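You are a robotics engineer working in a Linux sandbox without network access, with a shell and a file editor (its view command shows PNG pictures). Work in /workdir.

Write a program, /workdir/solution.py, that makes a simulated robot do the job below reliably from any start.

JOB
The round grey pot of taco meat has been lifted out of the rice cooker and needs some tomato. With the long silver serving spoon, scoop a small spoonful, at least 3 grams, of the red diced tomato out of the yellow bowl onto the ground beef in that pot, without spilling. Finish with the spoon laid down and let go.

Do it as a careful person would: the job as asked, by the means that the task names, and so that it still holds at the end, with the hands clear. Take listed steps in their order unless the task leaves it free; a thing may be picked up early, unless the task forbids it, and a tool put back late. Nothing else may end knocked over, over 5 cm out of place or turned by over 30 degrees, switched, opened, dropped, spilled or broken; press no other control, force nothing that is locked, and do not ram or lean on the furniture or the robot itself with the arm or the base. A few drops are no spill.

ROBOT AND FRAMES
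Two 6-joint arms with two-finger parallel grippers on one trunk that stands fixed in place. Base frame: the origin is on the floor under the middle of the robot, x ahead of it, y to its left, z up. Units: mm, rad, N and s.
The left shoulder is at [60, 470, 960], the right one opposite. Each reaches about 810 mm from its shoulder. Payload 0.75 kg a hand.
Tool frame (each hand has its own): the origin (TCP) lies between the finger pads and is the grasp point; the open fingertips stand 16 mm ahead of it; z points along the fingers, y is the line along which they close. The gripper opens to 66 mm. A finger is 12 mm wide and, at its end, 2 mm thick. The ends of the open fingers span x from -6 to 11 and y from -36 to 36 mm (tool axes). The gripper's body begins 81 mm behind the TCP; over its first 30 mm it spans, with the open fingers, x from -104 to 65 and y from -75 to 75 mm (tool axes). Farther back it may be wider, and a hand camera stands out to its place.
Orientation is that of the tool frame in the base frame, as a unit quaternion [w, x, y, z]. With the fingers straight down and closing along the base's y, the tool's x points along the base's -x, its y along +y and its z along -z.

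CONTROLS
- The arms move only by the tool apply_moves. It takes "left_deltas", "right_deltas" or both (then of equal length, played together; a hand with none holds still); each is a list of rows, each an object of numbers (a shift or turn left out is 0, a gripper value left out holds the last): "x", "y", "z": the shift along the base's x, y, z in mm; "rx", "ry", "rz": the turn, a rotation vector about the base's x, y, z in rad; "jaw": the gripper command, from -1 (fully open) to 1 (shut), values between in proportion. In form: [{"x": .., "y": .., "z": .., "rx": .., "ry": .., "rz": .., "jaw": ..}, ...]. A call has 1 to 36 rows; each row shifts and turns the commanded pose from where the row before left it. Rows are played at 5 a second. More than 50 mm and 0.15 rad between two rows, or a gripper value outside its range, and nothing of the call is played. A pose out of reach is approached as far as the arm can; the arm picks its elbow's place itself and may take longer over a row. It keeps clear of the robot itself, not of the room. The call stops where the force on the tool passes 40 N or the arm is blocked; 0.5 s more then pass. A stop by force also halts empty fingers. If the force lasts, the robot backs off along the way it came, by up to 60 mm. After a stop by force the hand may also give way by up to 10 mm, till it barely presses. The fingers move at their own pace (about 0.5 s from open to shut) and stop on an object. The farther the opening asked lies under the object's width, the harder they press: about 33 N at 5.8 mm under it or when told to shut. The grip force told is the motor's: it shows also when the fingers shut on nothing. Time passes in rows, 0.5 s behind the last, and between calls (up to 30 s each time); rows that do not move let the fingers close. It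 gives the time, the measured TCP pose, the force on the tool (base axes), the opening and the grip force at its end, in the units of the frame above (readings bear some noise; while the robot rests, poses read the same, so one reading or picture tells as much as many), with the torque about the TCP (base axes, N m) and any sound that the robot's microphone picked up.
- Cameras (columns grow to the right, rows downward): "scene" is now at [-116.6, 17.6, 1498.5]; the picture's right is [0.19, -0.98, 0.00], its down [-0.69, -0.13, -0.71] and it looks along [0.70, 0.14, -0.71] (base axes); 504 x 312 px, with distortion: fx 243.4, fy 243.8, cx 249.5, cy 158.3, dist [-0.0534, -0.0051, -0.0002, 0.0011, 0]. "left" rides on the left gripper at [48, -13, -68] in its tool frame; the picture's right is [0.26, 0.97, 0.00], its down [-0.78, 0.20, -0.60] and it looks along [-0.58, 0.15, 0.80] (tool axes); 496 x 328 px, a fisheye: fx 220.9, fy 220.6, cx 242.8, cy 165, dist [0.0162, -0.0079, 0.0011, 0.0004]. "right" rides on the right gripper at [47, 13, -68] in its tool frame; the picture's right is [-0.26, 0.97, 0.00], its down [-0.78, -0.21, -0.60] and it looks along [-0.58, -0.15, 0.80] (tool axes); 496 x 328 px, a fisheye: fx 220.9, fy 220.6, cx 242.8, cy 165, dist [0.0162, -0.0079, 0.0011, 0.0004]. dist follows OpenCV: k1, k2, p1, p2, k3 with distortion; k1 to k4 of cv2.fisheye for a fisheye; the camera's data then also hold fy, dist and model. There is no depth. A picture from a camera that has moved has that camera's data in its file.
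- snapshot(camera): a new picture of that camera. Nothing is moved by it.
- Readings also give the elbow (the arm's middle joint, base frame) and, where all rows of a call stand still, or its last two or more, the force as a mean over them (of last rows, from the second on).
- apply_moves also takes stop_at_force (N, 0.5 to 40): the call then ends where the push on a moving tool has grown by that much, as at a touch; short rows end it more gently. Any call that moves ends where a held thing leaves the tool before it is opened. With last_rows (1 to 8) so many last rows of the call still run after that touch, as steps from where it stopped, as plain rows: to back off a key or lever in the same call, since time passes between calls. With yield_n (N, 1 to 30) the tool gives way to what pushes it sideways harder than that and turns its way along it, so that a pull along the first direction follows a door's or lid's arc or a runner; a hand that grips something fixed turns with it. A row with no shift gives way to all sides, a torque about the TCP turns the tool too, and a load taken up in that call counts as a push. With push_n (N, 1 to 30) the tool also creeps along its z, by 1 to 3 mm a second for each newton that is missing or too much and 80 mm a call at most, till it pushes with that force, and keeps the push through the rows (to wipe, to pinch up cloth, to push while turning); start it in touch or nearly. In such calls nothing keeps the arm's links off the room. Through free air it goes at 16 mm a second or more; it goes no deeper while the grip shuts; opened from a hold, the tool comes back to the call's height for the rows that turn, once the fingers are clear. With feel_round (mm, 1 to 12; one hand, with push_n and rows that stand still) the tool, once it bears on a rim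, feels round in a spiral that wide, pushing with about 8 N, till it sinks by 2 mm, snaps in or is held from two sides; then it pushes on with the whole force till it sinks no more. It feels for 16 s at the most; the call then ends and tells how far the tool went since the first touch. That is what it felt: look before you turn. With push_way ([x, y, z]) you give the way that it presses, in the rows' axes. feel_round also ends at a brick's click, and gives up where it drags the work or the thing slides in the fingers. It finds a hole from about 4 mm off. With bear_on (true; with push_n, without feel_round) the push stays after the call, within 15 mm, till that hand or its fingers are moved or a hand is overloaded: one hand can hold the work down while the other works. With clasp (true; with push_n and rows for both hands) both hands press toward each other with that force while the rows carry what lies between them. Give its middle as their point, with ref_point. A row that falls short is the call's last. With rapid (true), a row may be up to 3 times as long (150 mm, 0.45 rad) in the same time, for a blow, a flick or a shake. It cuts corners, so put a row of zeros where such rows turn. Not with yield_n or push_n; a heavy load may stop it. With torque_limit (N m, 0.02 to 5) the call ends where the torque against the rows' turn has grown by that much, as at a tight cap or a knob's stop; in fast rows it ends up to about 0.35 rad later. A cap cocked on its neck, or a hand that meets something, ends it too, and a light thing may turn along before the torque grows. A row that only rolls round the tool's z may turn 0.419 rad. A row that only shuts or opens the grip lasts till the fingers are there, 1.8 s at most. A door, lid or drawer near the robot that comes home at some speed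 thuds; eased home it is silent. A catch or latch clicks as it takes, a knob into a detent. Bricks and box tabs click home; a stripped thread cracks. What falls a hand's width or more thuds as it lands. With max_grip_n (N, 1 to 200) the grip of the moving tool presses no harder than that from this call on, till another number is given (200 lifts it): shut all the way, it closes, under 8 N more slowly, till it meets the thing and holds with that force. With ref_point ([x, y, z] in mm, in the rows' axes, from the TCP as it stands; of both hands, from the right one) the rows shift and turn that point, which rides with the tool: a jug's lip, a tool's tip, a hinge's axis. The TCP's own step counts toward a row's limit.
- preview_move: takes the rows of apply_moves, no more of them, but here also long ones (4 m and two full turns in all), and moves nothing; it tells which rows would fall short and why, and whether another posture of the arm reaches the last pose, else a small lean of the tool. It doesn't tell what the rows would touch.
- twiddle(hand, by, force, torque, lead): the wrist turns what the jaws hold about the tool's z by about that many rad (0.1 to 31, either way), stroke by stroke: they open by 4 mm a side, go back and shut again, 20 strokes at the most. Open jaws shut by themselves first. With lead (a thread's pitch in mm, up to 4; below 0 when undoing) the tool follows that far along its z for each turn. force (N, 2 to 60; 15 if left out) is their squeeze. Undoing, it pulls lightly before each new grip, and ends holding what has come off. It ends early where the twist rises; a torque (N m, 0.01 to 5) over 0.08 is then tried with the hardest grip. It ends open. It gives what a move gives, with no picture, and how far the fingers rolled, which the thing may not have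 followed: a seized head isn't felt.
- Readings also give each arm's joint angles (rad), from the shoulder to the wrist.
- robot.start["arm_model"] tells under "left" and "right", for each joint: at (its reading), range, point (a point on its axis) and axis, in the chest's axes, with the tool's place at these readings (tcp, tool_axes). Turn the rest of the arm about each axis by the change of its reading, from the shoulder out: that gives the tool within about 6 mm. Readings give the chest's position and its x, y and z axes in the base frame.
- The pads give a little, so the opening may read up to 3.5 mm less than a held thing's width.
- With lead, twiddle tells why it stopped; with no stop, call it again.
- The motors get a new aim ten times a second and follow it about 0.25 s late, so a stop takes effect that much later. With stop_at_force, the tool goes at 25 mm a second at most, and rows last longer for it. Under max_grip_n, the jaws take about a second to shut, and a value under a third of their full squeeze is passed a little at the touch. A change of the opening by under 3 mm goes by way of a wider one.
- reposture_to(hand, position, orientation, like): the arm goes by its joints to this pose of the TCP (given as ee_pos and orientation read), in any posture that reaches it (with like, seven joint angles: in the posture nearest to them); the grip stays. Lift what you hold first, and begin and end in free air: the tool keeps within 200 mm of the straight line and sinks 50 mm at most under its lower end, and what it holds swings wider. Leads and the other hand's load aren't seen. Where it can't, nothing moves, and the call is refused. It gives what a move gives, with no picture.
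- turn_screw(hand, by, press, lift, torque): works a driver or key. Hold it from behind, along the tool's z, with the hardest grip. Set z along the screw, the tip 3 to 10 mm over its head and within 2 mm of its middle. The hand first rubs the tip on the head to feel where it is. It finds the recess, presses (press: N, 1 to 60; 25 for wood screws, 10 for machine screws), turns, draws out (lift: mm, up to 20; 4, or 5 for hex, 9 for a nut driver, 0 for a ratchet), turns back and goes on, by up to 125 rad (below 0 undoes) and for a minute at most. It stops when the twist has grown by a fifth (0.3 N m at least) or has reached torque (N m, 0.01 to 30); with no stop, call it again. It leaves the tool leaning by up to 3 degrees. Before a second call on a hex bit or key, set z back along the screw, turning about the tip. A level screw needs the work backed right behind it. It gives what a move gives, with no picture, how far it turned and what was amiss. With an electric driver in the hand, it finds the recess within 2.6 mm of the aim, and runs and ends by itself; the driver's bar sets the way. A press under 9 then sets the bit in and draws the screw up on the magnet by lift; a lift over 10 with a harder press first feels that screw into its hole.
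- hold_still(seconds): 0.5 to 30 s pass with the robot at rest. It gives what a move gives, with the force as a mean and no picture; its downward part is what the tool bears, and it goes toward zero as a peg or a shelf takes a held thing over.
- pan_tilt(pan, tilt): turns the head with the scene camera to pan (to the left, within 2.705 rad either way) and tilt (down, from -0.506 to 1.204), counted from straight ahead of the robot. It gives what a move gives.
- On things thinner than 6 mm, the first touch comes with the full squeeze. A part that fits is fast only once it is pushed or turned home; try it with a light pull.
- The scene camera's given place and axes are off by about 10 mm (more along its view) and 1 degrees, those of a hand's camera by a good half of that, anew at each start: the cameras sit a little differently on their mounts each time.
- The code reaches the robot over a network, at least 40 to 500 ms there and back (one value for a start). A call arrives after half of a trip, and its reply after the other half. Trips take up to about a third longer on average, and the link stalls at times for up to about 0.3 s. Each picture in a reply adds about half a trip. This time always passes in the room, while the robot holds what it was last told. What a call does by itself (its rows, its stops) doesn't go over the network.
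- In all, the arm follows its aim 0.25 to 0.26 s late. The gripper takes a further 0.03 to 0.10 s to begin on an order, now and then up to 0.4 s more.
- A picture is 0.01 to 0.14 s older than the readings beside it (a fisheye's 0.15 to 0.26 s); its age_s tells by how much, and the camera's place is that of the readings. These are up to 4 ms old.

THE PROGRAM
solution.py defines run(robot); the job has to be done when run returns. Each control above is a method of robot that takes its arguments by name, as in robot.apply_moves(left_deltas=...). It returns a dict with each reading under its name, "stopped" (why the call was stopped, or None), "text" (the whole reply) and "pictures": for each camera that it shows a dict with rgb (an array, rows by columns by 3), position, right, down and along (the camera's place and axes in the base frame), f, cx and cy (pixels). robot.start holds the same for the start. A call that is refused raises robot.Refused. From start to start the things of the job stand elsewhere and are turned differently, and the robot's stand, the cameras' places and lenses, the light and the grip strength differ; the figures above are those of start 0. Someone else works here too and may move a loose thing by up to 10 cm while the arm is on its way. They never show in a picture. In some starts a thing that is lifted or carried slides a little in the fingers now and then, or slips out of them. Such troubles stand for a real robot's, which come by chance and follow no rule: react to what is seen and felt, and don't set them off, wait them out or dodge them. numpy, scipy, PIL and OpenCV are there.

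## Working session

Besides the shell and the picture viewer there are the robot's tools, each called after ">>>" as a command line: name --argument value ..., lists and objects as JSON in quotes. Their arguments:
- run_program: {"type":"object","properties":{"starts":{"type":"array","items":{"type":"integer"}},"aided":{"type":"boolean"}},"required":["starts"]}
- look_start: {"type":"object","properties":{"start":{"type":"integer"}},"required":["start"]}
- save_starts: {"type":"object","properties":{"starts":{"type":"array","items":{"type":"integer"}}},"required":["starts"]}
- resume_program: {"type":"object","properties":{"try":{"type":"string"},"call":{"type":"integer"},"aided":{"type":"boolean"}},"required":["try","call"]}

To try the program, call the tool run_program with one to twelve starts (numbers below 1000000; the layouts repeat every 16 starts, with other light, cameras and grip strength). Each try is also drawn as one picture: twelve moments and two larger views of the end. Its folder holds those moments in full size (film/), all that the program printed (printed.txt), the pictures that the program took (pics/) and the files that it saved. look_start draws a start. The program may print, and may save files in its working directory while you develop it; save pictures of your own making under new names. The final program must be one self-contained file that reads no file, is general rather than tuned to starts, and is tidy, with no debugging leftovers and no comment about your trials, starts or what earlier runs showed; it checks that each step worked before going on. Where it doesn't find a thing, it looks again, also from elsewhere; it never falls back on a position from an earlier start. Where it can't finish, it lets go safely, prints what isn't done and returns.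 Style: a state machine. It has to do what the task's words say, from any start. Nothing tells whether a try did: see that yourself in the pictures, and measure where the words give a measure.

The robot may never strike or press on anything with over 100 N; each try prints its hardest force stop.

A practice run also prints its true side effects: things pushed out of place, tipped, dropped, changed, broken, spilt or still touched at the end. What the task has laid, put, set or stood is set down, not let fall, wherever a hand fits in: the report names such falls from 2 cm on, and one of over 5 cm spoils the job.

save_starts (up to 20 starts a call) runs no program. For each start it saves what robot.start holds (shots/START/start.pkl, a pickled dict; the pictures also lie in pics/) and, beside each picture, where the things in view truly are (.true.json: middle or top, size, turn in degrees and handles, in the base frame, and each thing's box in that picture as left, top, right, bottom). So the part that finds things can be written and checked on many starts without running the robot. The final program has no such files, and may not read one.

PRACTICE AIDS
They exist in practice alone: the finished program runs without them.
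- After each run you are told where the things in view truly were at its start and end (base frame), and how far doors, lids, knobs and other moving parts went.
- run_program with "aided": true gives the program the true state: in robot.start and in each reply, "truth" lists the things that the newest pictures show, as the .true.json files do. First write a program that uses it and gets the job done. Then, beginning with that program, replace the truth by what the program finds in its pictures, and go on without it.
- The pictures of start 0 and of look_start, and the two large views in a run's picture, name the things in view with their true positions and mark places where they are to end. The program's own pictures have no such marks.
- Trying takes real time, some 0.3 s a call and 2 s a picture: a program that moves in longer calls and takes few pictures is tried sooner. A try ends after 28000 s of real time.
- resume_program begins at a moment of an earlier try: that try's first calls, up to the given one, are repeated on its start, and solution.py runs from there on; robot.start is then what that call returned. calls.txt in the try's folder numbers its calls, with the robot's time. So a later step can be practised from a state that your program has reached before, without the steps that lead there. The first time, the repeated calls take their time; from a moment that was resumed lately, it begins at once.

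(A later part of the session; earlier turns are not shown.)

View /workdir/my/v.png

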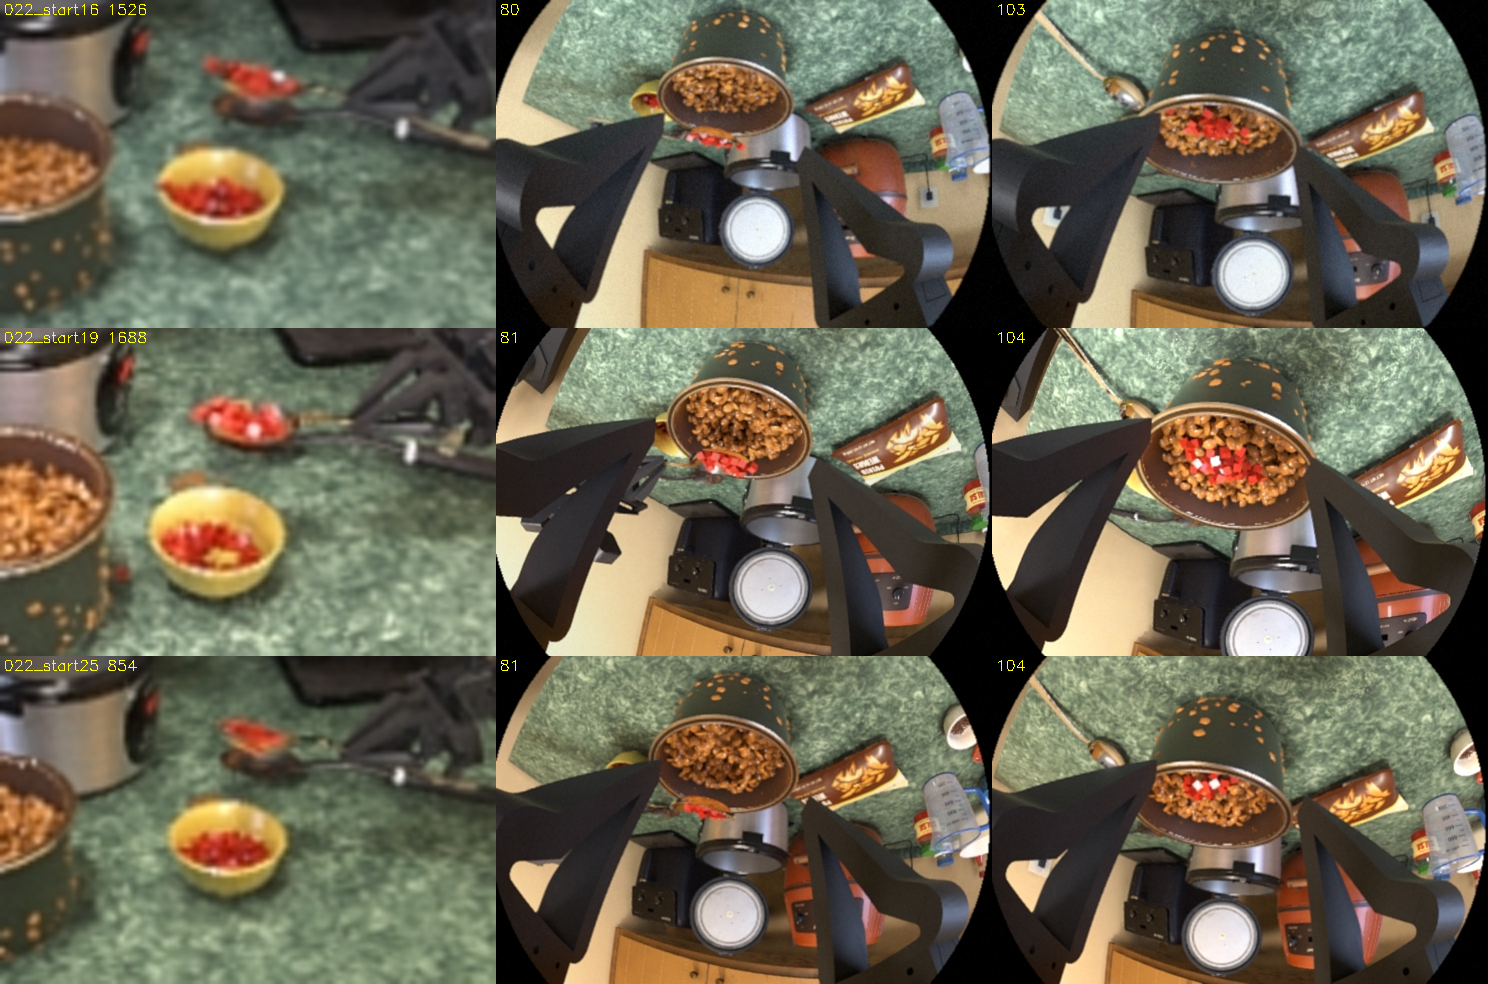

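```bash
cd /workdir && cat src/a_head.py src/b_geom.py src/c_view.py
```

```text
"""Spoon diced tomato from the yellow bowl onto the beef in the pot.

A state machine for the right arm.  It first calibrates the arm and the cameras on the pattern of the
counter, then takes the spoon, scoops, tips the spoonful into the pot and lays the spoon down again.
Lengths are in mm; angles are in degrees, except for joint angles and rotation vectors (rad).
"""
from collections import Counter

import cv2
import numpy as np
from scipy.interpolate import PchipInterpolator
from scipy.ndimage import map_coordinates
from scipy.optimize import least_squares
from scipy.spatial.transform import Rotation

COUNTER_Z, COUNTER_COLOUR = 900.0, (116, 133, 109)
BOWL_RADIUS, BOWL_HEIGHT = 57.0, 50.0
BOWL_PROFILE = [(BOWL_RADIUS, BOWL_HEIGHT), (53, 35), (49, 22), (43, 11), (33, 3)]  # outer radius, height
POT_RADIUS, POT_HEIGHT, BEEF_HEIGHT = 94.0, 123.0, 91.0

# The spoon as it lies: x runs from the end of the handle to the tip, z is up from the counter.
SPOON_LENGTH, NECK, HEAD_MIDDLE = 268.0, 187.0, 224.0
SPOON_X = [0, 3, 9, 20, 40, 60, 86, 136, 156, 171, 186, 190, 197, 208, 222, 236, 250, 260, 266, 268]
SPOON_Z = [-1, -1, -1, -.7, 1, 3.3, 7, 16, 19, 20.5, 19.3, 19, 19, 18.5, 18, 18, 17.5, 17, 17, 17]
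SPOON_HALF_WIDTH = [2, 6, 8.5, 8.6, 8.5, 8, 7.2, 5.3, 4.6, 4.4, 5, 12, 20, 26.5, 28.5, 26.5, 20, 12.5, 6, 1]


class Trouble(Exception):
    """A step could not be done."""


# ---------------------------------------------------------------------------------------- geometry

def turn(rotation_vector):
    pose = np.eye(4)
    pose[:3, :3] = cv2.Rodrigues(np.asarray(rotation_vector, float))[0]
    return pose


def shift(x=0.0, y=0.0, z=0.0):
    pose = np.eye(4)
    pose[:3, 3] = x, y, z
    return pose


def attitude(heading=0.0, dip=0.0, roll=0.0):
    """A frame whose x axis has this heading, dips under the horizontal by dip and is rolled about itself."""
    heading, dip, roll = np.radians([heading, dip, roll])
    return turn([0, 0, heading]) @ turn([0, dip, 0]) @ turn([roll, 0, 0])


def hand_attitude(heading, dip):
    """The tool's axes with the fingers pointing that way, closing level, and the camera on the underside."""
    return attitude(heading, dip + 90)


def nudge(six):
    """A small motion given as a shift and a rotation vector in degrees."""
    return shift(*six[:3]) @ turn(np.radians(six[3:]))


def carry(pose, points):
    return np.asarray(points, float) @ pose[:3, :3].T + pose[:3, 3]


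def difference(goal, start):
    """The shift and the rotation vector, in base axes, that lead from one pose to another."""
    return goal[:3, 3] - start[:3, 3], Rotation.from_matrix(goal[:3, :3] @ start[:3, :3].T).as_rotvec()


def between(start, goal, step, turn_step):
    """Evenly spaced poses after start, up to and with goal."""
    way, spin = difference(goal, start)
    count = int(max(np.linalg.norm(way) / step, np.degrees(np.linalg.norm(spin)) / turn_step)) + 1
    origin = start[:3, 3]
    return [shift(*(origin + way * t)) @ turn(spin * t) @ shift(*-origin) @ start
            for t in np.arange(1, count + 1) / count]


def heading_of(vector):
    return np.degrees(np.arctan2(vector[1], vector[0]))


def circle(centre, radius, z, count=72):
    angles = np.arange(count) * 2 * np.pi / count
    return np.c_[centre[0] + radius * np.cos(angles), centre[1] + radius * np.sin(angles), np.full(count, z)]


def ramp(value, low, high):
    return np.clip((value - low) / (high - low), 0, 1)


def climb(score, start, steps, halvings=5):
    """Pattern search for a local maximum; gives its place and its score."""
    best, top = np.array(start, float), score(np.array(start, float))
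    moves = np.vstack([np.diag(steps), -np.diag(steps)]).astype(float)
    for _ in range(halvings):
        for _ in range(12):
            scores = [score(best + move) for move in moves]
            if max(scores) <= top:
                break
            best, top = best + moves[np.argmax(scores)], max(scores)
        moves /= 2
    return best, top


class Kinematics:
    """One arm as the robot's model describes it; q holds the angles of its six moving joints."""
    LEVER = 200.0

    def __init__(self, start, side):
        model = start["arm_model"][side]
        limits = np.array(model["range"])
        self.moving = np.flatnonzero(limits[:, 1] > limits[:, 0])
        self.low, self.high = (limits[self.moving] + [0.07, -0.07]).T
        self.low[2] = 0.4  # keeps the elbow bent
        self.rest = np.array(model["at"])[self.moving]
        self.points = np.array(model["point"])[self.moving] + start["chest position"]
        axes = np.array(model["axis"])[self.moving]
        self.axes = axes / np.linalg.norm(axes, axis=1, keepdims=True)
        tool_axes = Rotation.from_matrix(np.array(model["tool_axes"]).T).as_rotvec()
        self.tool = shift(*np.add(model["tcp"], start["chest position"])) @ turn(tool_axes)
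        self.shoulder = self.points[1]

    def links(self, q):
        pose, poses = np.eye(4), []
        for point, axis, angle in zip(self.points, self.axes, q - self.rest):
            joint = turn(axis * angle)
            joint[:3, 3] = point - joint[:3, :3] @ point
            pose = pose @ joint
            poses.append(pose)
        return np.array(poses)

    def pose(self, q):
        return self.links(q)[-1] @ self.tool

    def solve(self, goal, q, limited=True):
        """The joint angles near q that give this pose, or None."""
        for _ in range(40):
            links = self.links(q)
            pose = links[-1] @ self.tool
            way, spin = difference(goal, pose)
            error = np.r_[way, self.LEVER * spin]
            if np.linalg.norm(error) < 0.05:
                return q
            axes = np.einsum("nij,nj->ni", links[:, :3, :3], self.axes)
            points = np.einsum("nij,nj->ni", links[:, :3, :3], self.points) + links[:, :3, 3]
            jacobian = np.hstack([np.cross(axes, pose[:3, 3] - points), self.LEVER * axes]).T
            step = jacobian.T @ np.linalg.solve(jacobian @ jacobian.T + 4 * np.eye(6), error)
            q = q + step * min(1.0, 0.3 / np.abs(step).max())
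            if limited:
                q = np.clip(q, self.low, self.high)
        return None if limited else q


# ---------------------------------------------------------------------------------------- pictures

class Grid:
    """A level raster in the base frame; its rows run along y and its columns along x."""

    def __init__(self, centre, reach, cell):
        self.cell = cell
        line = np.arange(-reach, reach + cell / 2, cell)
        self.x, self.y = np.meshgrid(centre[0] + line, centre[1] + line)

    def at(self, z):
        return np.dstack([self.x, self.y, np.full_like(self.x, z, float)])

    def place(self, column, row):
        return np.array([self.x[0, 0] + column * self.cell, self.y[0, 0] + row * self.cell])


def balanced(rgb):
    """The picture without its colour cast: the counter, which is the greenest surface, gets its known colour."""
    smooth = cv2.blur(rgb, (7, 7))
    colours = smooth[smooth.mean(axis=2) > 40]
    greenness = np.log(colours + 12) @ [-1, 1.4, -0.4]
    counter = np.median(colours[greenness > np.percentile(greenness, 92) - 0.08], axis=0)
    return rgb * np.float32(COUNTER_COLOUR / counter)


class View:
    """A picture with its lens, the camera's pose and maps of the colours that matter here."""

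    def __init__(self, picture, q=None):
        self.q = q
        self.rgb = balanced(np.asarray(picture["rgb"], np.float32))
        axes = Rotation.from_matrix(np.array([picture["right"], picture["down"], picture["along"]]).T)
        self.given_pose = self.pose = shift(*picture["position"]) @ turn(axes.as_rotvec())
        self.focal = np.array([picture["f"], picture.get("fy", picture["f"])])
        self.centre = np.array([picture["cx"], picture["cy"]])
        self.dist = np.array(picture.get("dist", np.zeros(5)), float)
        self.fisheye = picture.get("model") == "fisheye"

        logs = np.log(cv2.GaussianBlur(self.rgb, (0, 0), 0.6) + 12)
        self.light = logs.mean(axis=2)
        redness, yellowness = logs[..., 0] - logs[..., 1], logs[..., 1] - logs[..., 2]
        green = (cv2.blur(redness, (5, 5)) < -0.03) & (cv2.blur(yellowness - redness, (5, 5)) > 0.12)
        self.counter = (green & (self.light > np.log(50))).astype(np.float32)
        self.not_counter = ramp(redness, -0.08, 0.05)
        self.tomato = ramp(redness, 0.45, 0.6) * ramp(redness - yellowness, 0.3, 0.5)
        self.yellow = ramp(yellowness, 0.3, 0.55) * ramp(redness, 0.5, 0.35) * ramp(redness, -0.12, -0.02)
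        self.brown = ramp(redness, 0.08, 0.25) * ramp(redness - yellowness, 0.5, 0.25)

    def project(self, points):
        x, y, z = np.moveaxis(carry(np.linalg.inv(self.pose), points), -1, 0)
        k = self.dist
        if self.fisheye:
            radius = np.hypot(x, y) + 1e-9
            angle = np.arctan2(radius, z)
            gain = angle * np.polyval([*k[3::-1], 1], angle ** 2) / radius
            u, v, seen = x * gain, y * gain, angle < 1.05
        else:
            x, y = x / np.maximum(z, 1), y / np.maximum(z, 1)
            square = x * x + y * y
            gain = np.polyval([k[4], k[1], k[0], 1], square)
            u = x * gain + 2 * k[2] * x * y + k[3] * (square + 2 * x * x)
            v = y * gain + 2 * k[3] * x * y + k[2] * (square + 2 * y * y)
            seen = square < 2.5
        return np.where(seen[..., None], np.stack([u, v], -1) * self.focal + self.centre, -9.0)

    def sample(self, layer, points):
        """The values of one of the maps where these points appear; zero outside the picture."""
        pixels = self.project(points)
        return map_coordinates(layer, [pixels[..., 1], pixels[..., 0]], order=1)


class Calibration:
    """The errors of the joint readings and of the cameras' mounts.

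    They are chosen so that the pattern of the counter coincides in all pictures.
    """
    # Six joints, the hand camera's mount, the scene camera's mount, the arm's height over the counter.
    SPREAD = np.r_[1.5, .4, .4, 3, 1.5, 2, 6, 6, 8, .6, .6, .6, 12, 12, 20, 1.2, 1.2, 1.2, 10]

    def __init__(self, kinematics, tool_pose, hand_view):
        self.kinematics = kinematics
        self.errors = np.zeros(len(self.SPREAD))
        self.mount = np.linalg.inv(tool_pose) @ hand_view.given_pose

    def tool_pose(self, q):
        return shift(z=self.errors[18]) @ self.kinematics.pose(q + np.radians(self.errors[:6]))

    def joints_for(self, tool_pose, near):
        """The joint readings at which the tool truly has this pose, or None."""
        offsets = np.radians(self.errors[:6])
        q = self.kinematics.solve(shift(z=-self.errors[18]) @ tool_pose, near + offsets)
        return None if q is None else q - offsets

    def camera_pose(self, view):
        if view.q is None:
            return view.given_pose @ nudge(self.errors[12:18])
        return self.tool_pose(view.q) @ self.mount @ nudge(self.errors[6:12])

    def fit(self, views, centre):
        """Fits the errors to these views of the counter round centre; tells whether they then agree."""
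        for cell, search, tolerance in ((3.0, 18, 3.0), (2.0, 6, 1.0), (1.5, 3, 0.5)):
            pairs, rays = self._match(views, Grid(centre, 390, cell), search)
            if len(pairs) < 60:
                return False

            def residuals(errors):
                self.errors = errors
                gaps = self._gaps(views, pairs, rays) / tolerance
                square = (gaps ** 2).sum(axis=1, keepdims=True) + 1e-12
                return np.r_[(gaps * np.sqrt(np.log1p(square) / square)).ravel(), errors / self.SPREAD]

            self.errors = least_squares(residuals, self.errors, x_scale=self.SPREAD, max_nfev=40, ftol=1e-5).x
            for view in views:
                view.pose = self.camera_pose(view)
        agreeing = pairs[np.linalg.norm(self._gaps(views, pairs, rays), axis=1) < 1.5]
        tied_in = np.bincount(agreeing.ravel(), minlength=len(views)) > 12
        return len(agreeing) > 0.6 * len(pairs) and tied_in.sum() >= max(5, 0.7 * len(views))

    def _gaps(self, views, pairs, rays):
        poses = np.array([self.camera_pose(view) for view in views])[pairs]
        ways, eyes = np.einsum("npij,npj->npi", poses[..., :3, :3], rays), poses[..., :3, 3]
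        spots = eyes[..., :2] + ways[..., :2] * (COUNTER_Z - eyes[..., 2:]) / ways[..., 2:]
        return spots[:, 0] - spots[:, 1]

    @staticmethod
    def _match(views, grid, search):
        """Patches of the counter found in two views: the views' numbers and the ray in each camera's axes."""
        half = int(27 / grid.cell)
        plane, patterns, usable = grid.at(COUNTER_Z), [], []
        for view in views:
            light = view.sample(view.light, plane)
            patterns.append(cv2.GaussianBlur(light, (0, 0), 0.8) - cv2.GaussianBlur(light, (0, 0), 9 / grid.cell))
            eye = view.pose[:3, 3]
            steep = np.hypot(grid.x - eye[0], grid.y - eye[1]) < 2.2 * (eye[2] - COUNTER_Z)
            usable.append(steep & (cv2.blur(view.sample(view.counter, plane), (2 * half + 3,) * 2) > 0.97))
        pairs, rays = [], []
        wide = half + search
        for row in range(wide, len(plane) - wide, half):
            for column in range(wide, len(plane) - wide, half):
                seen = [i for i in range(len(views)) if usable[i][row, column]]
                for a, b in zip(seen, np.roll(seen, 1) if len(seen) > 2 else seen[1:]):
                    patch = patterns[a][row - half:row + half + 1, column - half:column + half + 1]
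                    area = patterns[b][row - wide:row + wide + 1, column - wide:column + wide + 1]
                    fit = cv2.matchTemplate(area, patch, cv2.TM_CCOEFF_NORMED)
                    _, peak, _, (u, v) = cv2.minMaxLoc(fit)
                    if peak < 0.55 or not (0 < u < 2 * search and 0 < v < 2 * search):
                        continue
                    du, dv = ((after - before) / (4 * peak - 2 * before - 2 * after + 1e-9)
                              for before, after in (fit[v, [u - 1, u + 1]], fit[[v - 1, v + 1], u]))
                    spots = grid.place(column, row), grid.place(column + u + du - search, row + v + dv - search)
                    pairs.append((a, b))
                    rays.append([carry(np.linalg.inv(views[i].pose), [*spot, COUNTER_Z])
                                 for i, spot in zip((a, b), spots)])
        return np.array(pairs), np.array(rays)
```

```bash
cd /workdir && cat src/d_find.py
```

```text
# ---------------------------------------------------------------------------------------- finding things

WORK_AREA = Grid((480, -120), 420, 4.0)


def ring_mean(layer, inner, outer):
    """For each cell of the work area, the mean of a map over a ring round it."""
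    line = np.arange(-(outer // WORK_AREA.cell), outer // WORK_AREA.cell + 1) * WORK_AREA.cell
    radius = np.hypot(*np.meshgrid(line, line))
    kernel = ((radius >= inner) & (radius <= outer)).astype(np.float32)
    return cv2.filter2D(layer, -1, kernel / kernel.sum(), borderType=cv2.BORDER_CONSTANT)


def best_cell(score):
    _, top, _, cell = cv2.minMaxLoc(score)
    return WORK_AREA.place(*cell), top


def spot_bowl(view):
    """Roughly where the yellow bowl with something red in it stands, or None."""
    plane = WORK_AREA.at(COUNTER_Z + BOWL_HEIGHT)
    yellow, red = view.sample(view.yellow, plane), view.sample(view.tomato, plane)
    both = np.minimum(ring_mean(yellow, 30, BOWL_RADIUS), 3 * ring_mean(red, 0, BOWL_RADIUS))
    shape = ring_mean(yellow + red, 0, BOWL_RADIUS) - ring_mean(yellow + red, BOWL_RADIUS + 4, BOWL_RADIUS + 24)
    place, score = best_cell(shape * ramp(both, 0.05, 0.25))
    return place if score > 0.3 else None


def bowl_outline(view, centre, gap):
    """Points, at the height of the rim, that this view sees on the bowl's outline set outward by gap."""
    eye, (radius, height) = view.pose[:3, 3], np.transpose(BOWL_PROFILE)
    scale = (eye[2] - COUNTER_Z - BOWL_HEIGHT) / (eye[2] - COUNTER_Z - height)
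    rings = np.array([circle(eye[:2] + (centre - eye[:2]) * k, r * k + gap, COUNTER_Z + BOWL_HEIGHT)
                      for r, k in zip(radius, scale)])
    outermost = (rings * circle((0, 0), 1, 0)).sum(axis=2).argmax(axis=0)
    return rings[outermost, np.arange(len(outermost))]


def fit_bowl(views, place):
    """The bowl's centre near place, and how clearly its outline shows."""
    def score(centre):
        return np.mean([view.sample(layer, bowl_outline(view, centre, -2.5))
                        - view.sample(layer, bowl_outline(view, centre, 2.5)) for view, layer in zip(views, layers)])

    layers = [(view.rgb[..., :2].min(axis=2) - view.rgb[..., 2]) / 100 for view in views]
    return climb(score, place, [4, 4])


def spot_pot(view):
    """Roughly where the round pot with the crumbly brown filling stands, or None."""
    plane = WORK_AREA.at(COUNTER_Z + POT_HEIGHT)
    brown = view.sample(view.brown, plane)
    rough = view.sample(np.abs(view.light - cv2.blur(view.light, (5, 5))), plane) * brown
    shape = ring_mean(brown, 0, POT_RADIUS - 6) - ring_mean(brown, POT_RADIUS + 2, POT_RADIUS + 25)
    place, score = best_cell(shape * ramp(ring_mean(rough, 0, 65), 0.015, 0.04))
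    return place if score > 0.4 else None


def fit_pot(views, place):
    """The centre of the pot's rim near place, and how clearly the rim shows: a bright line round brown."""
    def score(centre):
        inside, rim, outside = (circle(centre, POT_RADIUS + gap, COUNTER_Z + POT_HEIGHT - 1) for gap in (-11, -4, 3))
        total = 0.0
        for view in views:
            light = [view.sample(view.light, line) for line in (inside, rim, outside)]
            total += np.mean(np.clip(light[1] - np.maximum(light[0], light[2]), -0.1, 0.4))
            total += np.mean(view.sample(view.brown, inside) - view.sample(view.brown, outside)) / 2
        return total / len(views)

    return climb(score, place, [5, 5], 4)


def spoon_outline(gap=0.0, first=0.0, last=SPOON_LENGTH):
    """Points round the spoon's edge, in its own frame, set outward by gap."""
    knots = np.c_[SPOON_X, SPOON_HALF_WIDTH, SPOON_Z]
    run = np.r_[0, np.cumsum(np.linalg.norm(np.diff(knots[:, :2], axis=0), axis=1))]
    curve, along = PchipInterpolator(run, knots), np.arange(0, run[-1], 3.0)
    side, tangent = curve(along), curve(along, 1)
    keep = (side[:, 0] >= first) & (side[:, 0] <= last)
    side = (side + gap * np.c_[-tangent[:, 1], tangent[:, 0], 0 * along])[keep]
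    return np.vstack([side, side[::-1] * [1, -1, 1]])


def lying(x, y, heading, roll=0.0):
    """The pose of the spoon on the counter with its neck at x, y; it may rest rolled to one side."""
    return shift(x, y, COUNTER_Z + 18) @ attitude(heading, 0, roll) @ shift(-NECK, 0, -18)


def spot_spoon(view):
    """Roughly how the silver spoon lies on the counter, as arguments of lying(), or None."""
    plane = WORK_AREA.at(COUNTER_Z + 12)
    foreign = view.sample(view.not_counter, plane)
    silver = view.sample(view.not_counter * ramp(view.light, 4.27, 4.57), plane)
    u, v = np.meshgrid(*[np.arange(-200, 201, WORK_AREA.cell)] * 2)

    def mean_over(layer, part):
        return cv2.filter2D(layer, -1, (part / part.sum()).astype(np.float32), borderType=cv2.BORDER_CONSTANT)

    found, top = None, 0.35
    for heading in range(-180, 180, 3):
        cos, sin = np.cos(np.radians(heading)), np.sin(np.radians(heading))
        along, across = u * cos + v * sin + NECK, v * cos - u * sin
        beyond = np.abs(across) - np.interp(along, SPOON_X, SPOON_HALF_WIDTH)
        handle, head = (along > 45) & (along < NECK - 5), (along > NECK + 5) & (along < SPOON_LENGTH - 10)
        flanks = [mean_over(foreign, handle & (beyond > 5) & (beyond < 17) & (across * side > 0)) for side in (-1, 1)]
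        handle_fit = mean_over(silver, handle & (beyond < 0)) - np.maximum(*flanks)
        head_fit = mean_over(foreign, head & (beyond < 0)) - mean_over(foreign, head & (beyond > 6) & (beyond < 16))
        place, score = best_cell(np.sqrt(np.clip(handle_fit, 0, 1) * np.clip(head_fit, 0, 1)))
        if score > top:
            found, top = np.r_[place, heading, 0], score
    return found


def fit_spoon(views, guess):
    """How the spoon lies near guess, and how clearly its edge stands out from the counter."""
    inside, outside = spoon_outline(-2.0), spoon_outline(2.0)

    def score(place):
        pose = lying(*place)
        return np.mean([view.sample(view.not_counter, carry(pose, inside))
                        - view.sample(view.not_counter, carry(pose, outside)) for view in views])

    return climb(score, guess, [4, 4, 2, 6])


def fit_handle(view, tool_pose, grip):
    """The hand's pose on the held spoon, from the handle's edges in the hand camera, and how clearly they show.

    grip is the pose that the hand had on the spoon when the fingers shut.
    """
    along = np.arange(36, 114, 2.0)
    half_width, height = np.interp(along, SPOON_X, SPOON_HALF_WIDTH), PchipInterpolator(SPOON_X, SPOON_Z)(along)
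    inside, outside = (np.vstack([np.c_[along, side * (half_width + gap), height - side] for side in (1, -1)])
                       for gap in np.outer([-1, 1], np.interp(along, [60, 112], [0.4, 1.0])))
    handle = np.maximum(view.not_counter, ramp(view.light, 3.7, 3.4))
    everywhere = np.ones_like(handle)
    pivot = shift(grip[0, 3] + 4, 0, 16)

    def slid(pitch, yaw, aside, down):
        return pivot @ attitude(yaw, -pitch) @ np.linalg.inv(pivot) @ shift(0, aside, down) @ grip

    def score(change):
        inner, outer = (carry(tool_pose @ np.linalg.inv(slid(*change)), edge) for edge in (inside, outside))
        seen = view.sample(everywhere, inner) * view.sample(everywhere, outer)
        contrast = np.sum(seen * (view.sample(handle, inner) - view.sample(handle, outer))) / max(seen.sum(), 20)
        return contrast - 0.002 * (change[1] ** 2 + change[2] ** 2) - 0.02 * abs(change[3])

    guesses = [(pitch, 0, aside, down) for pitch in np.arange(-24, 22, 1.5) for aside in (-1.2, 0, 1.2)
               for down in (0, 6)]
    change, clarity = climb(score, max(guesses, key=score), [1, 0.5, 0.5, 1], 3)
    return slid(*change), clarity


def tomato_area(view, centre, radius):
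    """How many square mm of tomato show on a level disc round this point."""
    grid = Grid(centre, radius, 1.0)
    disc = np.hypot(grid.x - centre[0], grid.y - centre[1]) <= radius
    return view.sample(view.tomato, grid.at(centre[2])[disc]).sum()
```

```bash
cd /workdir && cat src/e_arm.py
```

```text
# ---------------------------------------------------------------------------------------- moving

class Arm:
    """Moves one hand along true poses, leading each joint by the play that its friction causes.

    Where a move is given hold, its waypoints are those of a frame in which the hand has the pose hold.
    """
    PLAY = np.array([0.003, 0.019, 0.007, 0.005, 0.005, 0.003])
    WRIST_BEND = 0.22
    FULL_OPENING = 66.0
    BODY = [(x, y * side, z) for x, y in ((-104, 30), (-35, 75), (35, 75), (65, 35)) for side in (-1, 1)
            for z in (-81, -111)]
    BARE = np.eye(4)

    def __init__(self, robot, side):
        self.robot, self.side = robot, side
        self.kinematics = Kinematics(robot.start, side)
        self.read(robot.start)
        self.model = Calibration(self.kinematics, self.kinematics.pose(self.q), View(robot.start["pictures"][side]))
        self.goal_q, self.sense = self.q, np.zeros(6)
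        self.keep_off = []  # upright cylinders: centre, radius, height

    def read(self, reply):
        w, x, y, z = reply[self.side + "_orientation"]
        pose = shift(*reply[self.side + "_ee_pos"]) @ turn(Rotation.from_quat([x, y, z, w]).as_rotvec())
        angles = np.array(reply[self.side + "_joint angles"])[self.kinematics.moving]
        self.q = self.kinematics.solve(pose, angles, limited=False)
        self.opening = reply[self.side + "_opening"]

    @property
    def pose(self):
        return self.model.tool_pose(self.q)

    def bearing(self, place):
        return heading_of(place[:2] - self.kinematics.shoulder[:2])

    def plan(self, waypoints, step=35, turn_step=7, hold=BARE, start=None):
        """Joint angles along the waypoints, or None if the way is blocked, too far or straightens the wrist."""
        q = self.q if start is None else start
        pose, path = self.model.tool_pose(q) @ np.linalg.inv(hold), []
        least_bend = min(self.WRIST_BEND, q[4] - 0.03)
        least_room = min(5, self._room(pose @ hold) - 1)
        for waypoint in waypoints:
            for pose in between(pose, waypoint, step, turn_step):
                q = self.model.joints_for(pose @ hold, q)
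                if q is None or q[4] < least_bend or self._room(pose @ hold) < least_room:
                    return None
                path.append(q)
        return path

    def follow(self, waypoints, step=35, turn_step=7, hold=BARE, touching=False):
        """Goes along the waypoints.  While touching something, the arm is left to lag instead of pushed on."""
        last = self.goal_q if touching else self.q
        path = self.plan(waypoints, step, turn_step, hold, last)
        if path is None:
            raise Trouble(f"the {self.side} arm has no way there")
        aim, rows = self.kinematics.pose(last + self.PLAY * self.sense), []
        for q in path:
            turning = (np.abs(q - last) > 0.004) | ((q - last) * self.sense > 0)
            self.sense, last = np.where(turning, np.sign(q - last), self.sense), np.where(turning, q, last)
            for pose in between(aim, self.kinematics.pose(q + self.PLAY * self.sense), 48, 8):
                rows.append(dict(zip(("x", "y", "z", "rx", "ry", "rz"), np.ravel(difference(pose, aim)).tolist())))
                aim = pose
        self.goal_q = path[-1]
        for first in range(0, len(rows), 36):
            self._play(rows[first:first + 36])

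    def settle(self, goal, tolerance, hold=BARE):
        """Creeps up to a goal close by until it is reached within the tolerance; tells whether it is."""
        for _ in range(4):
            self.follow([goal], 4, 2, hold)
            if np.linalg.norm(difference(goal, self.pose @ np.linalg.inv(hold))[0]) < tolerance:
                return True
        return False

    def rise_to(self, z):
        """Goes straight up to this height, or as far toward it as the arm reaches."""
        for way in np.arange(z - self.pose[2, 3], 5, -20):
            if self.plan([shift(z=way) @ self.pose], 12):
                return self.follow([shift(z=way) @ self.pose], 12)

    def open_to(self, opening):
        self._play([{"jaw": 1 - 2 * opening / self.FULL_OPENING}, {}, {}])

    def rest(self):
        self.read(self.robot.hold_still(seconds=0.5))

    def look(self):
        self.rest()
        return self.view(self.side)

    def view(self, camera):
        picture = self.robot.snapshot(camera=camera)["pictures"][camera]
        view = View(picture, self.q if camera == self.side else None)
        view.pose = self.model.camera_pose(view)
        return view

    def _room(self, pose):
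        """How far the gripper stays from the things to keep off."""
        body = carry(pose, self.BODY + [(0, side * (self.opening / 2 + 3), 16) for side in (-1, 1)])
        return min((np.maximum(np.linalg.norm(body[:, :2] - centre, axis=1) - radius,
                               body[:, 2] - COUNTER_Z - height).min()
                    for centre, radius, height in self.keep_off), default=np.inf)

    def _play(self, rows):
        reply = self.robot.apply_moves(**{self.side + "_deltas": rows})
        self.read(reply)
        if reply["stopped"] or "out of reach" in reply["text"]:
            self.goal_q, self.sense = self.q, np.zeros(6)
            raise Trouble(f"the {self.side} arm stopped: {reply['stopped'] or 'out of reach'}")
```

```bash
cd /workdir && cat src/f_job.py
```

```text
# ---------------------------------------------------------------------------------------- the job

TRAVEL_Z = 1150.0
HEAD_AIMS = [(-0.15, 0.75), (-0.45, 0.8), (0.15, 0.65), (-0.2, 1.0)]
LOOKOUTS = [(480, -300), (480, -120), (360, -120)]

GRIP = shift(130, 0, 21) @ hand_attitude(0, 31)  # the hand's pose on the spoon
WIDE_OPENING = 30.0
SPOONFUL_AREA, SERVED_AREA = 200.0, 700.0  # the least tomato that has to show on the spoon and on the beef

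# Ways of the spoon's leading edge: how far past the vessel's middle, how high over the counter, how far tipped.
HOVER = [(20, 150, 5)]
DIP = [(0, 90, 15), (-5, 62, 45), (-25, 45, 85)]
ENTRY = [(-32, 26, 85)]
STROKE = [(-24, 8, 82), (-8, 6, 68), (8, 6, 55), (22, 6, 45), (32, 8, 36), (40, 13, 28), (45, 22, 20), (48, 35, 12)]
RAISE = [(45, 56, 8), (20, 74, 6), (15, 105, -4)]
LEVEL = [(15, 170, -24), (15, 172, -12)]
TIP_BACK = [(25, 70, 10), (5, 45, 45), (-10, 38, 90), (-10, 60, 90), (0, 90, 15)]
OVER_POT = [(10, 175, -10)]
POUR = [(0, 150, 10), (-10, 124, 35), (-12, 114, 70), (-15, 112, 110), (-15, 140, 110)]
LEAVE_POT = [(0, 170, 40), (10, 180, 0)]


class Tipping:
    """Tips the spoon over a point of its edge, sideways to the arm, where the wrist has room to turn.

    skew is the angle between the spoon's length and the way it is tipped; short draws it toward the arm.
    """

    def __init__(self, centre, bearing, skew, short=0.0):
        self.frame = shift(*centre, COUNTER_Z) @ attitude(bearing) @ shift(2 - short) @ attitude(87)
        angle = np.arctan(28.5 / 46 * np.tan(np.radians(skew)))
        self.edge = attitude(-skew) @ shift(-222 - 46 * np.cos(angle), -28.5 * np.sin(angle), -17)

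    def poses(self, way):
        return [self.frame @ shift(ahead, 0, height) @ attitude(0, tipped) for ahead, height, tipped in way]


def viewpoint(place, heading, back, z, dip):
    """A pose of the hand that stands back from a place and points toward it."""
    return shift(*place[:2], z) @ attitude(heading) @ shift(-back) @ hand_attitude(0, dip)


def finger_dip(grip):
    return np.degrees(np.arctan2(-grip[2, 2], grip[0, 2]))


class Job:
    """Each state does one step, checks it and gives the next state."""
    MOST_VISITS = 4

    def __init__(self, robot):
        self.robot = robot
        self.arm, self.idle_arm = Arm(robot, "right"), Arm(robot, "left")
        self.head_aim = None
        self.sightings = {}
        self.spoon = self.home = self.bowl = self.bowl_bias = self.pot = None
        self.first_grip = self.grip = self.tipping = None
        self.loaded = self.poured = self.served = False
        self.visits = Counter()

    def run(self):
        state = self.clear_view
        while state:
            self.visits[state] += 1
            if self.visits[state] > self.MOST_VISITS:
                state = self.give_up
            try:
                state = state()
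            except (Trouble, self.robot.Refused) as trouble:
                print(f"{state.__name__}: {trouble}")
                state = self.recover

    # ------------------------------------------------------------------ states

    def clear_view(self):
        self.park(self.idle_arm)
        self.park(self.arm)
        return self.find

    def find(self):
        self.sightings = {spot: self.search(spot) for spot in (spot_pot, spot_bowl, spot_spoon)}
        self.pot, self.bowl, self.spoon = (place for _, place in self.sightings.values())
        self.mind_vessels()
        return self.survey

    def survey(self):
        """Looks at spoon and bowl from several sides, which calibrates the arm and fixes where they are."""
        arm = self.arm
        middle, heading = carry(lying(*self.spoon), [SPOON_LENGTH / 2, 0, 0]), self.spoon[2]
        bearing = arm.bearing(self.bowl)
        wide = [arm.look()] + self.look_from(viewpoint(middle, 75, 90, 1075, 72))
        of_both = self.look_from(viewpoint(self.bowl, bearing + 20, 100, 1100, 70),
                                 viewpoint(self.bowl, bearing - 10, 110, 1075, 75),
                                 viewpoint(middle, heading - 25, 100, 1075, 70),
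                                 viewpoint(middle, heading, 30, 1070, 100))
        close = self.look_from(viewpoint(middle, heading, 35, 990, 98))
        first = list(dict.fromkeys(view for view, _ in self.sightings.values()))
        if not of_both or not arm.model.fit(first + wide + of_both + close, middle):
            raise Trouble("the pictures of the counter don't agree")

        pot_view, bowl_view, spoon_view = (view for view, _ in self.sightings.values())
        pot, bowl, spoon = places = [spot(view) for spot, (view, _) in self.sightings.items()]
        if any(place is None for place in places):
            raise Trouble("a thing was lost from view")
        self.pot = fit_pot([pot_view], pot)[0]
        self.bowl, bowl_clarity = fit_bowl(of_both, bowl)
        self.bowl_bias = self.bowl - fit_bowl([bowl_view], bowl)[0]
        self.spoon, spoon_clarity = fit_spoon(of_both + close, spoon)
        self.mind_vessels()
        note(survey=(bowl_clarity, spoon_clarity, *self.bowl_bias, self.spoon[3]), errors=arm.model.errors, b=self.bowl, p=self.pot, s=self.spoon)
        if spoon_clarity < 0.3 or bowl_clarity < 0.1 or np.linalg.norm(self.bowl_bias) > 10:
            raise Trouble("spoon or bowl is not where it was first seen")
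        return self.grasp

    def grasp(self):
        """Pinches the handle by its edges, near the spoon's balance point."""
        arm, goal = self.arm, shift(z=0.1 * abs(self.spoon[3])) @ lying(*self.spoon) @ GRIP
        arm.open_to(WIDE_OPENING)
        arm.follow([shift(z=45) @ goal @ attitude(0, 25)])
        self.confirm_spoon()
        arm.follow([shift(z=16) @ goal], 10, 3)
        arm.settle(shift(z=12) @ goal, 2.5)
        self.confirm_spoon()
        arm.follow([shift(z=5) @ goal], 4)
        arm.settle(goal, 2.0)
        grip = np.linalg.inv(lying(*self.spoon)) @ arm.pose
        along, aside, above = grip[:3, 3] - (np.linalg.inv(lying(*self.spoon)) @ goal)[:3, 3]
        note(grasp=(along, aside, above))
        if abs(along) > 5 or abs(aside) > 4 or abs(above) > 2.5:
            return self.grasp
        self.first_grip = shift(y=-aside) @ grip
        self.grip = self.first_grip @ attitude(0, -2)
        if self.home is None:
            self.home = self.spoon[:3]
        arm.open_to(0)
        self.check_opening()
        return self.lift

    def lift(self):
        """Draws the spoon up and away from the bowl's rim."""
        away = carry(lying(*self.spoon), [SPOON_LENGTH, 0, 0])[:2] - self.bowl
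        away *= 10 / np.linalg.norm(away)
        start = self.arm.pose
        self.arm.follow([shift(*away, 10) @ start, shift(*away, 135) @ start], 8)
        self.measure_grip()
        self.swing()
        return self.approach_bowl

    def approach_bowl(self):
        self.tipping = self.choose_tipping(self.bowl, [(skew, 0) for skew in (30, 40, 50, 60)],
                                           HOVER + DIP + ENTRY + STROKE + RAISE + LEVEL)
        self.move_spoon(HOVER, 20, 5)
        self.find_pot_again()
        return self.approach_bowl if self.find_bowl_again() else self.scoop

    def scoop(self):
        """Enters steeply at one wall, sweeps along the floor and comes up level at the other."""
        if not self.measure_grip():
            return self.lay_down
        self.move_spoon(DIP, 15, 4)
        self.arm.settle(*self.tipping.poses(ENTRY), 2.5, self.tipping.edge @ self.grip)
        self.loaded = True
        self.move_spoon(STROKE, 4, 2, touching=True)
        self.move_spoon(RAISE)
        self.measure_grip()
        self.move_spoon(LEVEL)
        return self.carry_to_pot if self.load() > SPOONFUL_AREA / self.visits[self.scoop] else self.tip_back

    def tip_back(self):
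        """Empties the spoon into the bowl."""
        self.tipping = self.choose_tipping(self.bowl, [(skew, 0) for skew in (40, 60)], LEVEL + TIP_BACK)
        self.move_spoon(HOVER)
        if self.find_bowl_again():
            return self.tip_back
        self.move_spoon(TIP_BACK)
        self.loaded = False
        return self.approach_bowl

    def carry_to_pot(self):
        self.measure_grip()
        self.find_pot_again()
        self.tipping = self.choose_tipping(self.pot, [(65, 0), (75, 0), (80, 20), (80, 40)],
                                           OVER_POT + POUR + LEAVE_POT)
        hold = self.tipping.edge @ self.grip
        over_pot, = self.tipping.poses(OVER_POT)
        way = difference(self.arm.pose @ np.linalg.inv(hold), over_pot)[0]
        self.arm.follow([shift(*way[:2]) @ over_pot], 7, 3, hold)
        self.move_spoon(OVER_POT)
        return self.carry_to_pot if self.find_pot_again() else self.pour

    def pour(self):
        self.load()
        self.move_spoon(POUR)
        self.loaded, self.poured = False, True
        self.move_spoon(LEAVE_POT, 15, 6)
        self.loaded = self.load() > 100
        return self.pour if self.loaded else self.lay_down

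    def lay_down(self):
        if self.loaded:
            return self.tip_back
        arm, place = self.arm, self.free_place()
        goal = place @ GRIP @ attitude(0, 1)
        self.swing()
        arm.follow([shift(z=150) @ goal, shift(z=60) @ goal], 20, 5)
        arm.follow([shift(z=16) @ goal], 10, 3)
        arm.settle(shift(z=10) @ goal, 3.0)
        arm.settle(shift(z=1) @ goal, 3.0)
        note(down=tuple(arm.pose[:3, 3] - goal[:3, 3]))
        if arm.pose[2, 3] - goal[2, 3] > 8:
            raise Trouble("the spoon did not come down to the counter")
        self.release()
        return self.finish if self.poured else self.clear_view

    def finish(self):
        self.park(self.arm)
        view, _ = self.search(spot_spoon)
        note(served=(tomato_area(view, [*self.pot, COUNTER_Z + BEEF_HEIGHT + 5], 75),))
        print("Done: the tomato is on the beef and the spoon lies on the counter.")

    def recover(self):
        """Gets clear after a step went wrong and picks the step to go on with."""
        self.arm.rest()
        if not self.holding:
            self.release()
            return self.finish if self.poured else self.clear_view
        if self.arm.pose[2, 3] < COUNTER_Z + GRIP[2, 3] + 8:
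            self.release()
            return self.finish if self.poured else self.clear_view
        self.arm.rise_to(COUNTER_Z + 190)
        if self.loaded:
            return self.tip_back
        return self.lay_down

    def give_up(self):
        for step, needed in ((self.tip_back, self.loaded), (self.lay_down, True), (self.set_down_here, True)):
            try:
                if needed and self.holding:
                    step()
            except (Trouble, self.robot.Refused) as trouble:
                print(f"{step.__name__}: {trouble}")
        print("Not done: " + ("the spoon is not seen lying on the counter." if self.served else
                              "no spoonful of tomato is seen on the beef."))

    # ------------------------------------------------------------------ looking

    def search(self, spot):
        """Looks for a thing with the head aimed in several ways, then with the hand; gives view and place."""
        for aim in HEAD_AIMS:
            if aim != self.head_aim:
                self.robot.pan_tilt(pan=aim[0], tilt=aim[1])
                self.head_aim = aim
                self.arm.rest()
            view = self.arm.view("scene")
            if (place := spot(view)) is not None:
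                return view, place
        for lookout in [] if self.holding else LOOKOUTS:
            for view in self.look_from(viewpoint(lookout, 10, 0, TRAVEL_Z + 30, 45)):
                if (place := spot(view)) is not None:
                    return view, place
        raise Trouble(f"the {spot.__name__.split('_')[1]} is not to be seen")

    def look_from(self, *poses):
        views = []
        for pose in poses:
            if self.arm.plan([pose]):
                self.arm.follow([pose])
                views.append(self.arm.look())
        return views

    def confirm_spoon(self):
        place, clarity = fit_spoon([self.arm.look()], self.spoon)
        along, aside, _ = (np.linalg.inv(lying(*self.spoon)) @ lying(*place) @ GRIP - GRIP)[:3, 3]
        note(confirm=(along, aside, *(place - self.spoon)[2:], clarity))
        if clarity < 0.15 or abs(aside) > 3.5:
            raise Trouble("the spoon has been moved")

    def find_bowl_again(self):
        """Tells whether the bowl has been moved."""
        view, place = self.search(spot_bowl)
        place = fit_bowl([view], place)[0] + self.bowl_bias
        note(bowl=tuple(place - self.bowl))
        moved = np.linalg.norm(place - self.bowl) > 3
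        if moved:
            self.bowl = place
            self.mind_vessels()
        return moved

    def find_pot_again(self):
        """Tells whether the pot has been moved."""
        view, place = self.search(spot_pot)
        place = fit_pot([view], place)[0]
        note(pot=tuple(place - self.pot))
        moved = np.linalg.norm(place - self.pot) > 10
        if moved:
            self.pot = place
            self.mind_vessels()
        return moved

    def load(self):
        """How much tomato shows on the spoon."""
        head = carry(self.arm.pose @ np.linalg.inv(self.grip), [HEAD_MIDDLE + 4, 0, 14])
        area = tomato_area(self.arm.view("scene"), head, 50)
        note(load=(area,), head=head)
        return area

    def measure_grip(self):
        """Looks how the spoon now sits in the fingers; tells whether that is good enough to scoop with."""
        grip, clarity = fit_handle(self.arm.look(), self.arm.pose, self.first_grip)
        self.check_opening()
        note(grip=(finger_dip(grip), grip[2, 3], clarity, self.arm.opening))
        if clarity > 1.35:
            self.grip = grip
        return abs(finger_dip(self.grip) - finger_dip(GRIP)) < 13 and self.grip[2, 3] < GRIP[2, 3] + 6

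    # ------------------------------------------------------------------ handling

    @property
    def holding(self):
        return self.grip is not None and self.arm.opening > 1.0

    def check_opening(self):
        if not 5 < self.arm.opening < 14:
            raise Trouble("the spoon is not held by the edges of its handle")

    def mind_vessels(self):
        self.arm.keep_off = [(self.bowl, BOWL_RADIUS, BOWL_HEIGHT), (self.pot, POT_RADIUS, POT_HEIGHT)]

    def park(self, arm):
        arm.rise_to(TRAVEL_Z - 50)
        arm.follow([shift(300, 400 if arm.side == "left" else -400, TRAVEL_Z) @ hand_attitude(0, 90)])

    def choose_tipping(self, centre, options, way):
        """The first of the options (skew, short) with which the arm can go this way with some reach to spare."""
        bearing = self.arm.bearing(centre)
        for skew, short in options:
            farther = Tipping(centre, bearing, skew, short - 12)
            if self.arm.plan(farther.poses(way), hold=farther.edge @ self.grip):
                note(tipping=(skew, short))
                return Tipping(centre, bearing, skew, short)
        raise Trouble("the spoon can't be brought there")

    def move_spoon(self, way, step=7, turn_step=3, touching=False):
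        self.arm.follow(self.tipping.poses(way), step, turn_step, self.tipping.edge @ self.grip, touching)
        if not self.holding:
            raise Trouble("the spoon has slipped out of the fingers")

    def swing(self):
        """A pose from which the spoon can be turned either way without the wrist going straight."""
        shoulder = self.arm.kinematics.shoulder
        self.arm.follow([viewpoint(shoulder, self.arm.bearing(self.bowl), -470, 1115, 45)], 20, 5)

    def free_place(self):
        """A pose for the spoon close to where it lay, with room between it and the vessels."""
        def room(pose):
            outline = carry(pose, spoon_outline())[:, :2]
            return min(np.linalg.norm(outline - centre, axis=1).min() - radius
                       for centre, radius, _ in self.arm.keep_off)

        poses = [shift(y=aside) @ lying(*self.home) for aside in sorted(range(-120, 121, 6), key=abs)]
        return max(poses, key=lambda pose: min(room(pose), 12))

    def set_down_here(self):
        self.arm.lower_to_touch()
        self.release()

    def release(self):
        self.grip, self.loaded = None, False
        self.arm.open_to(WIDE_OPENING)
        self.arm.rise_to(COUNTER_Z + 120)
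```

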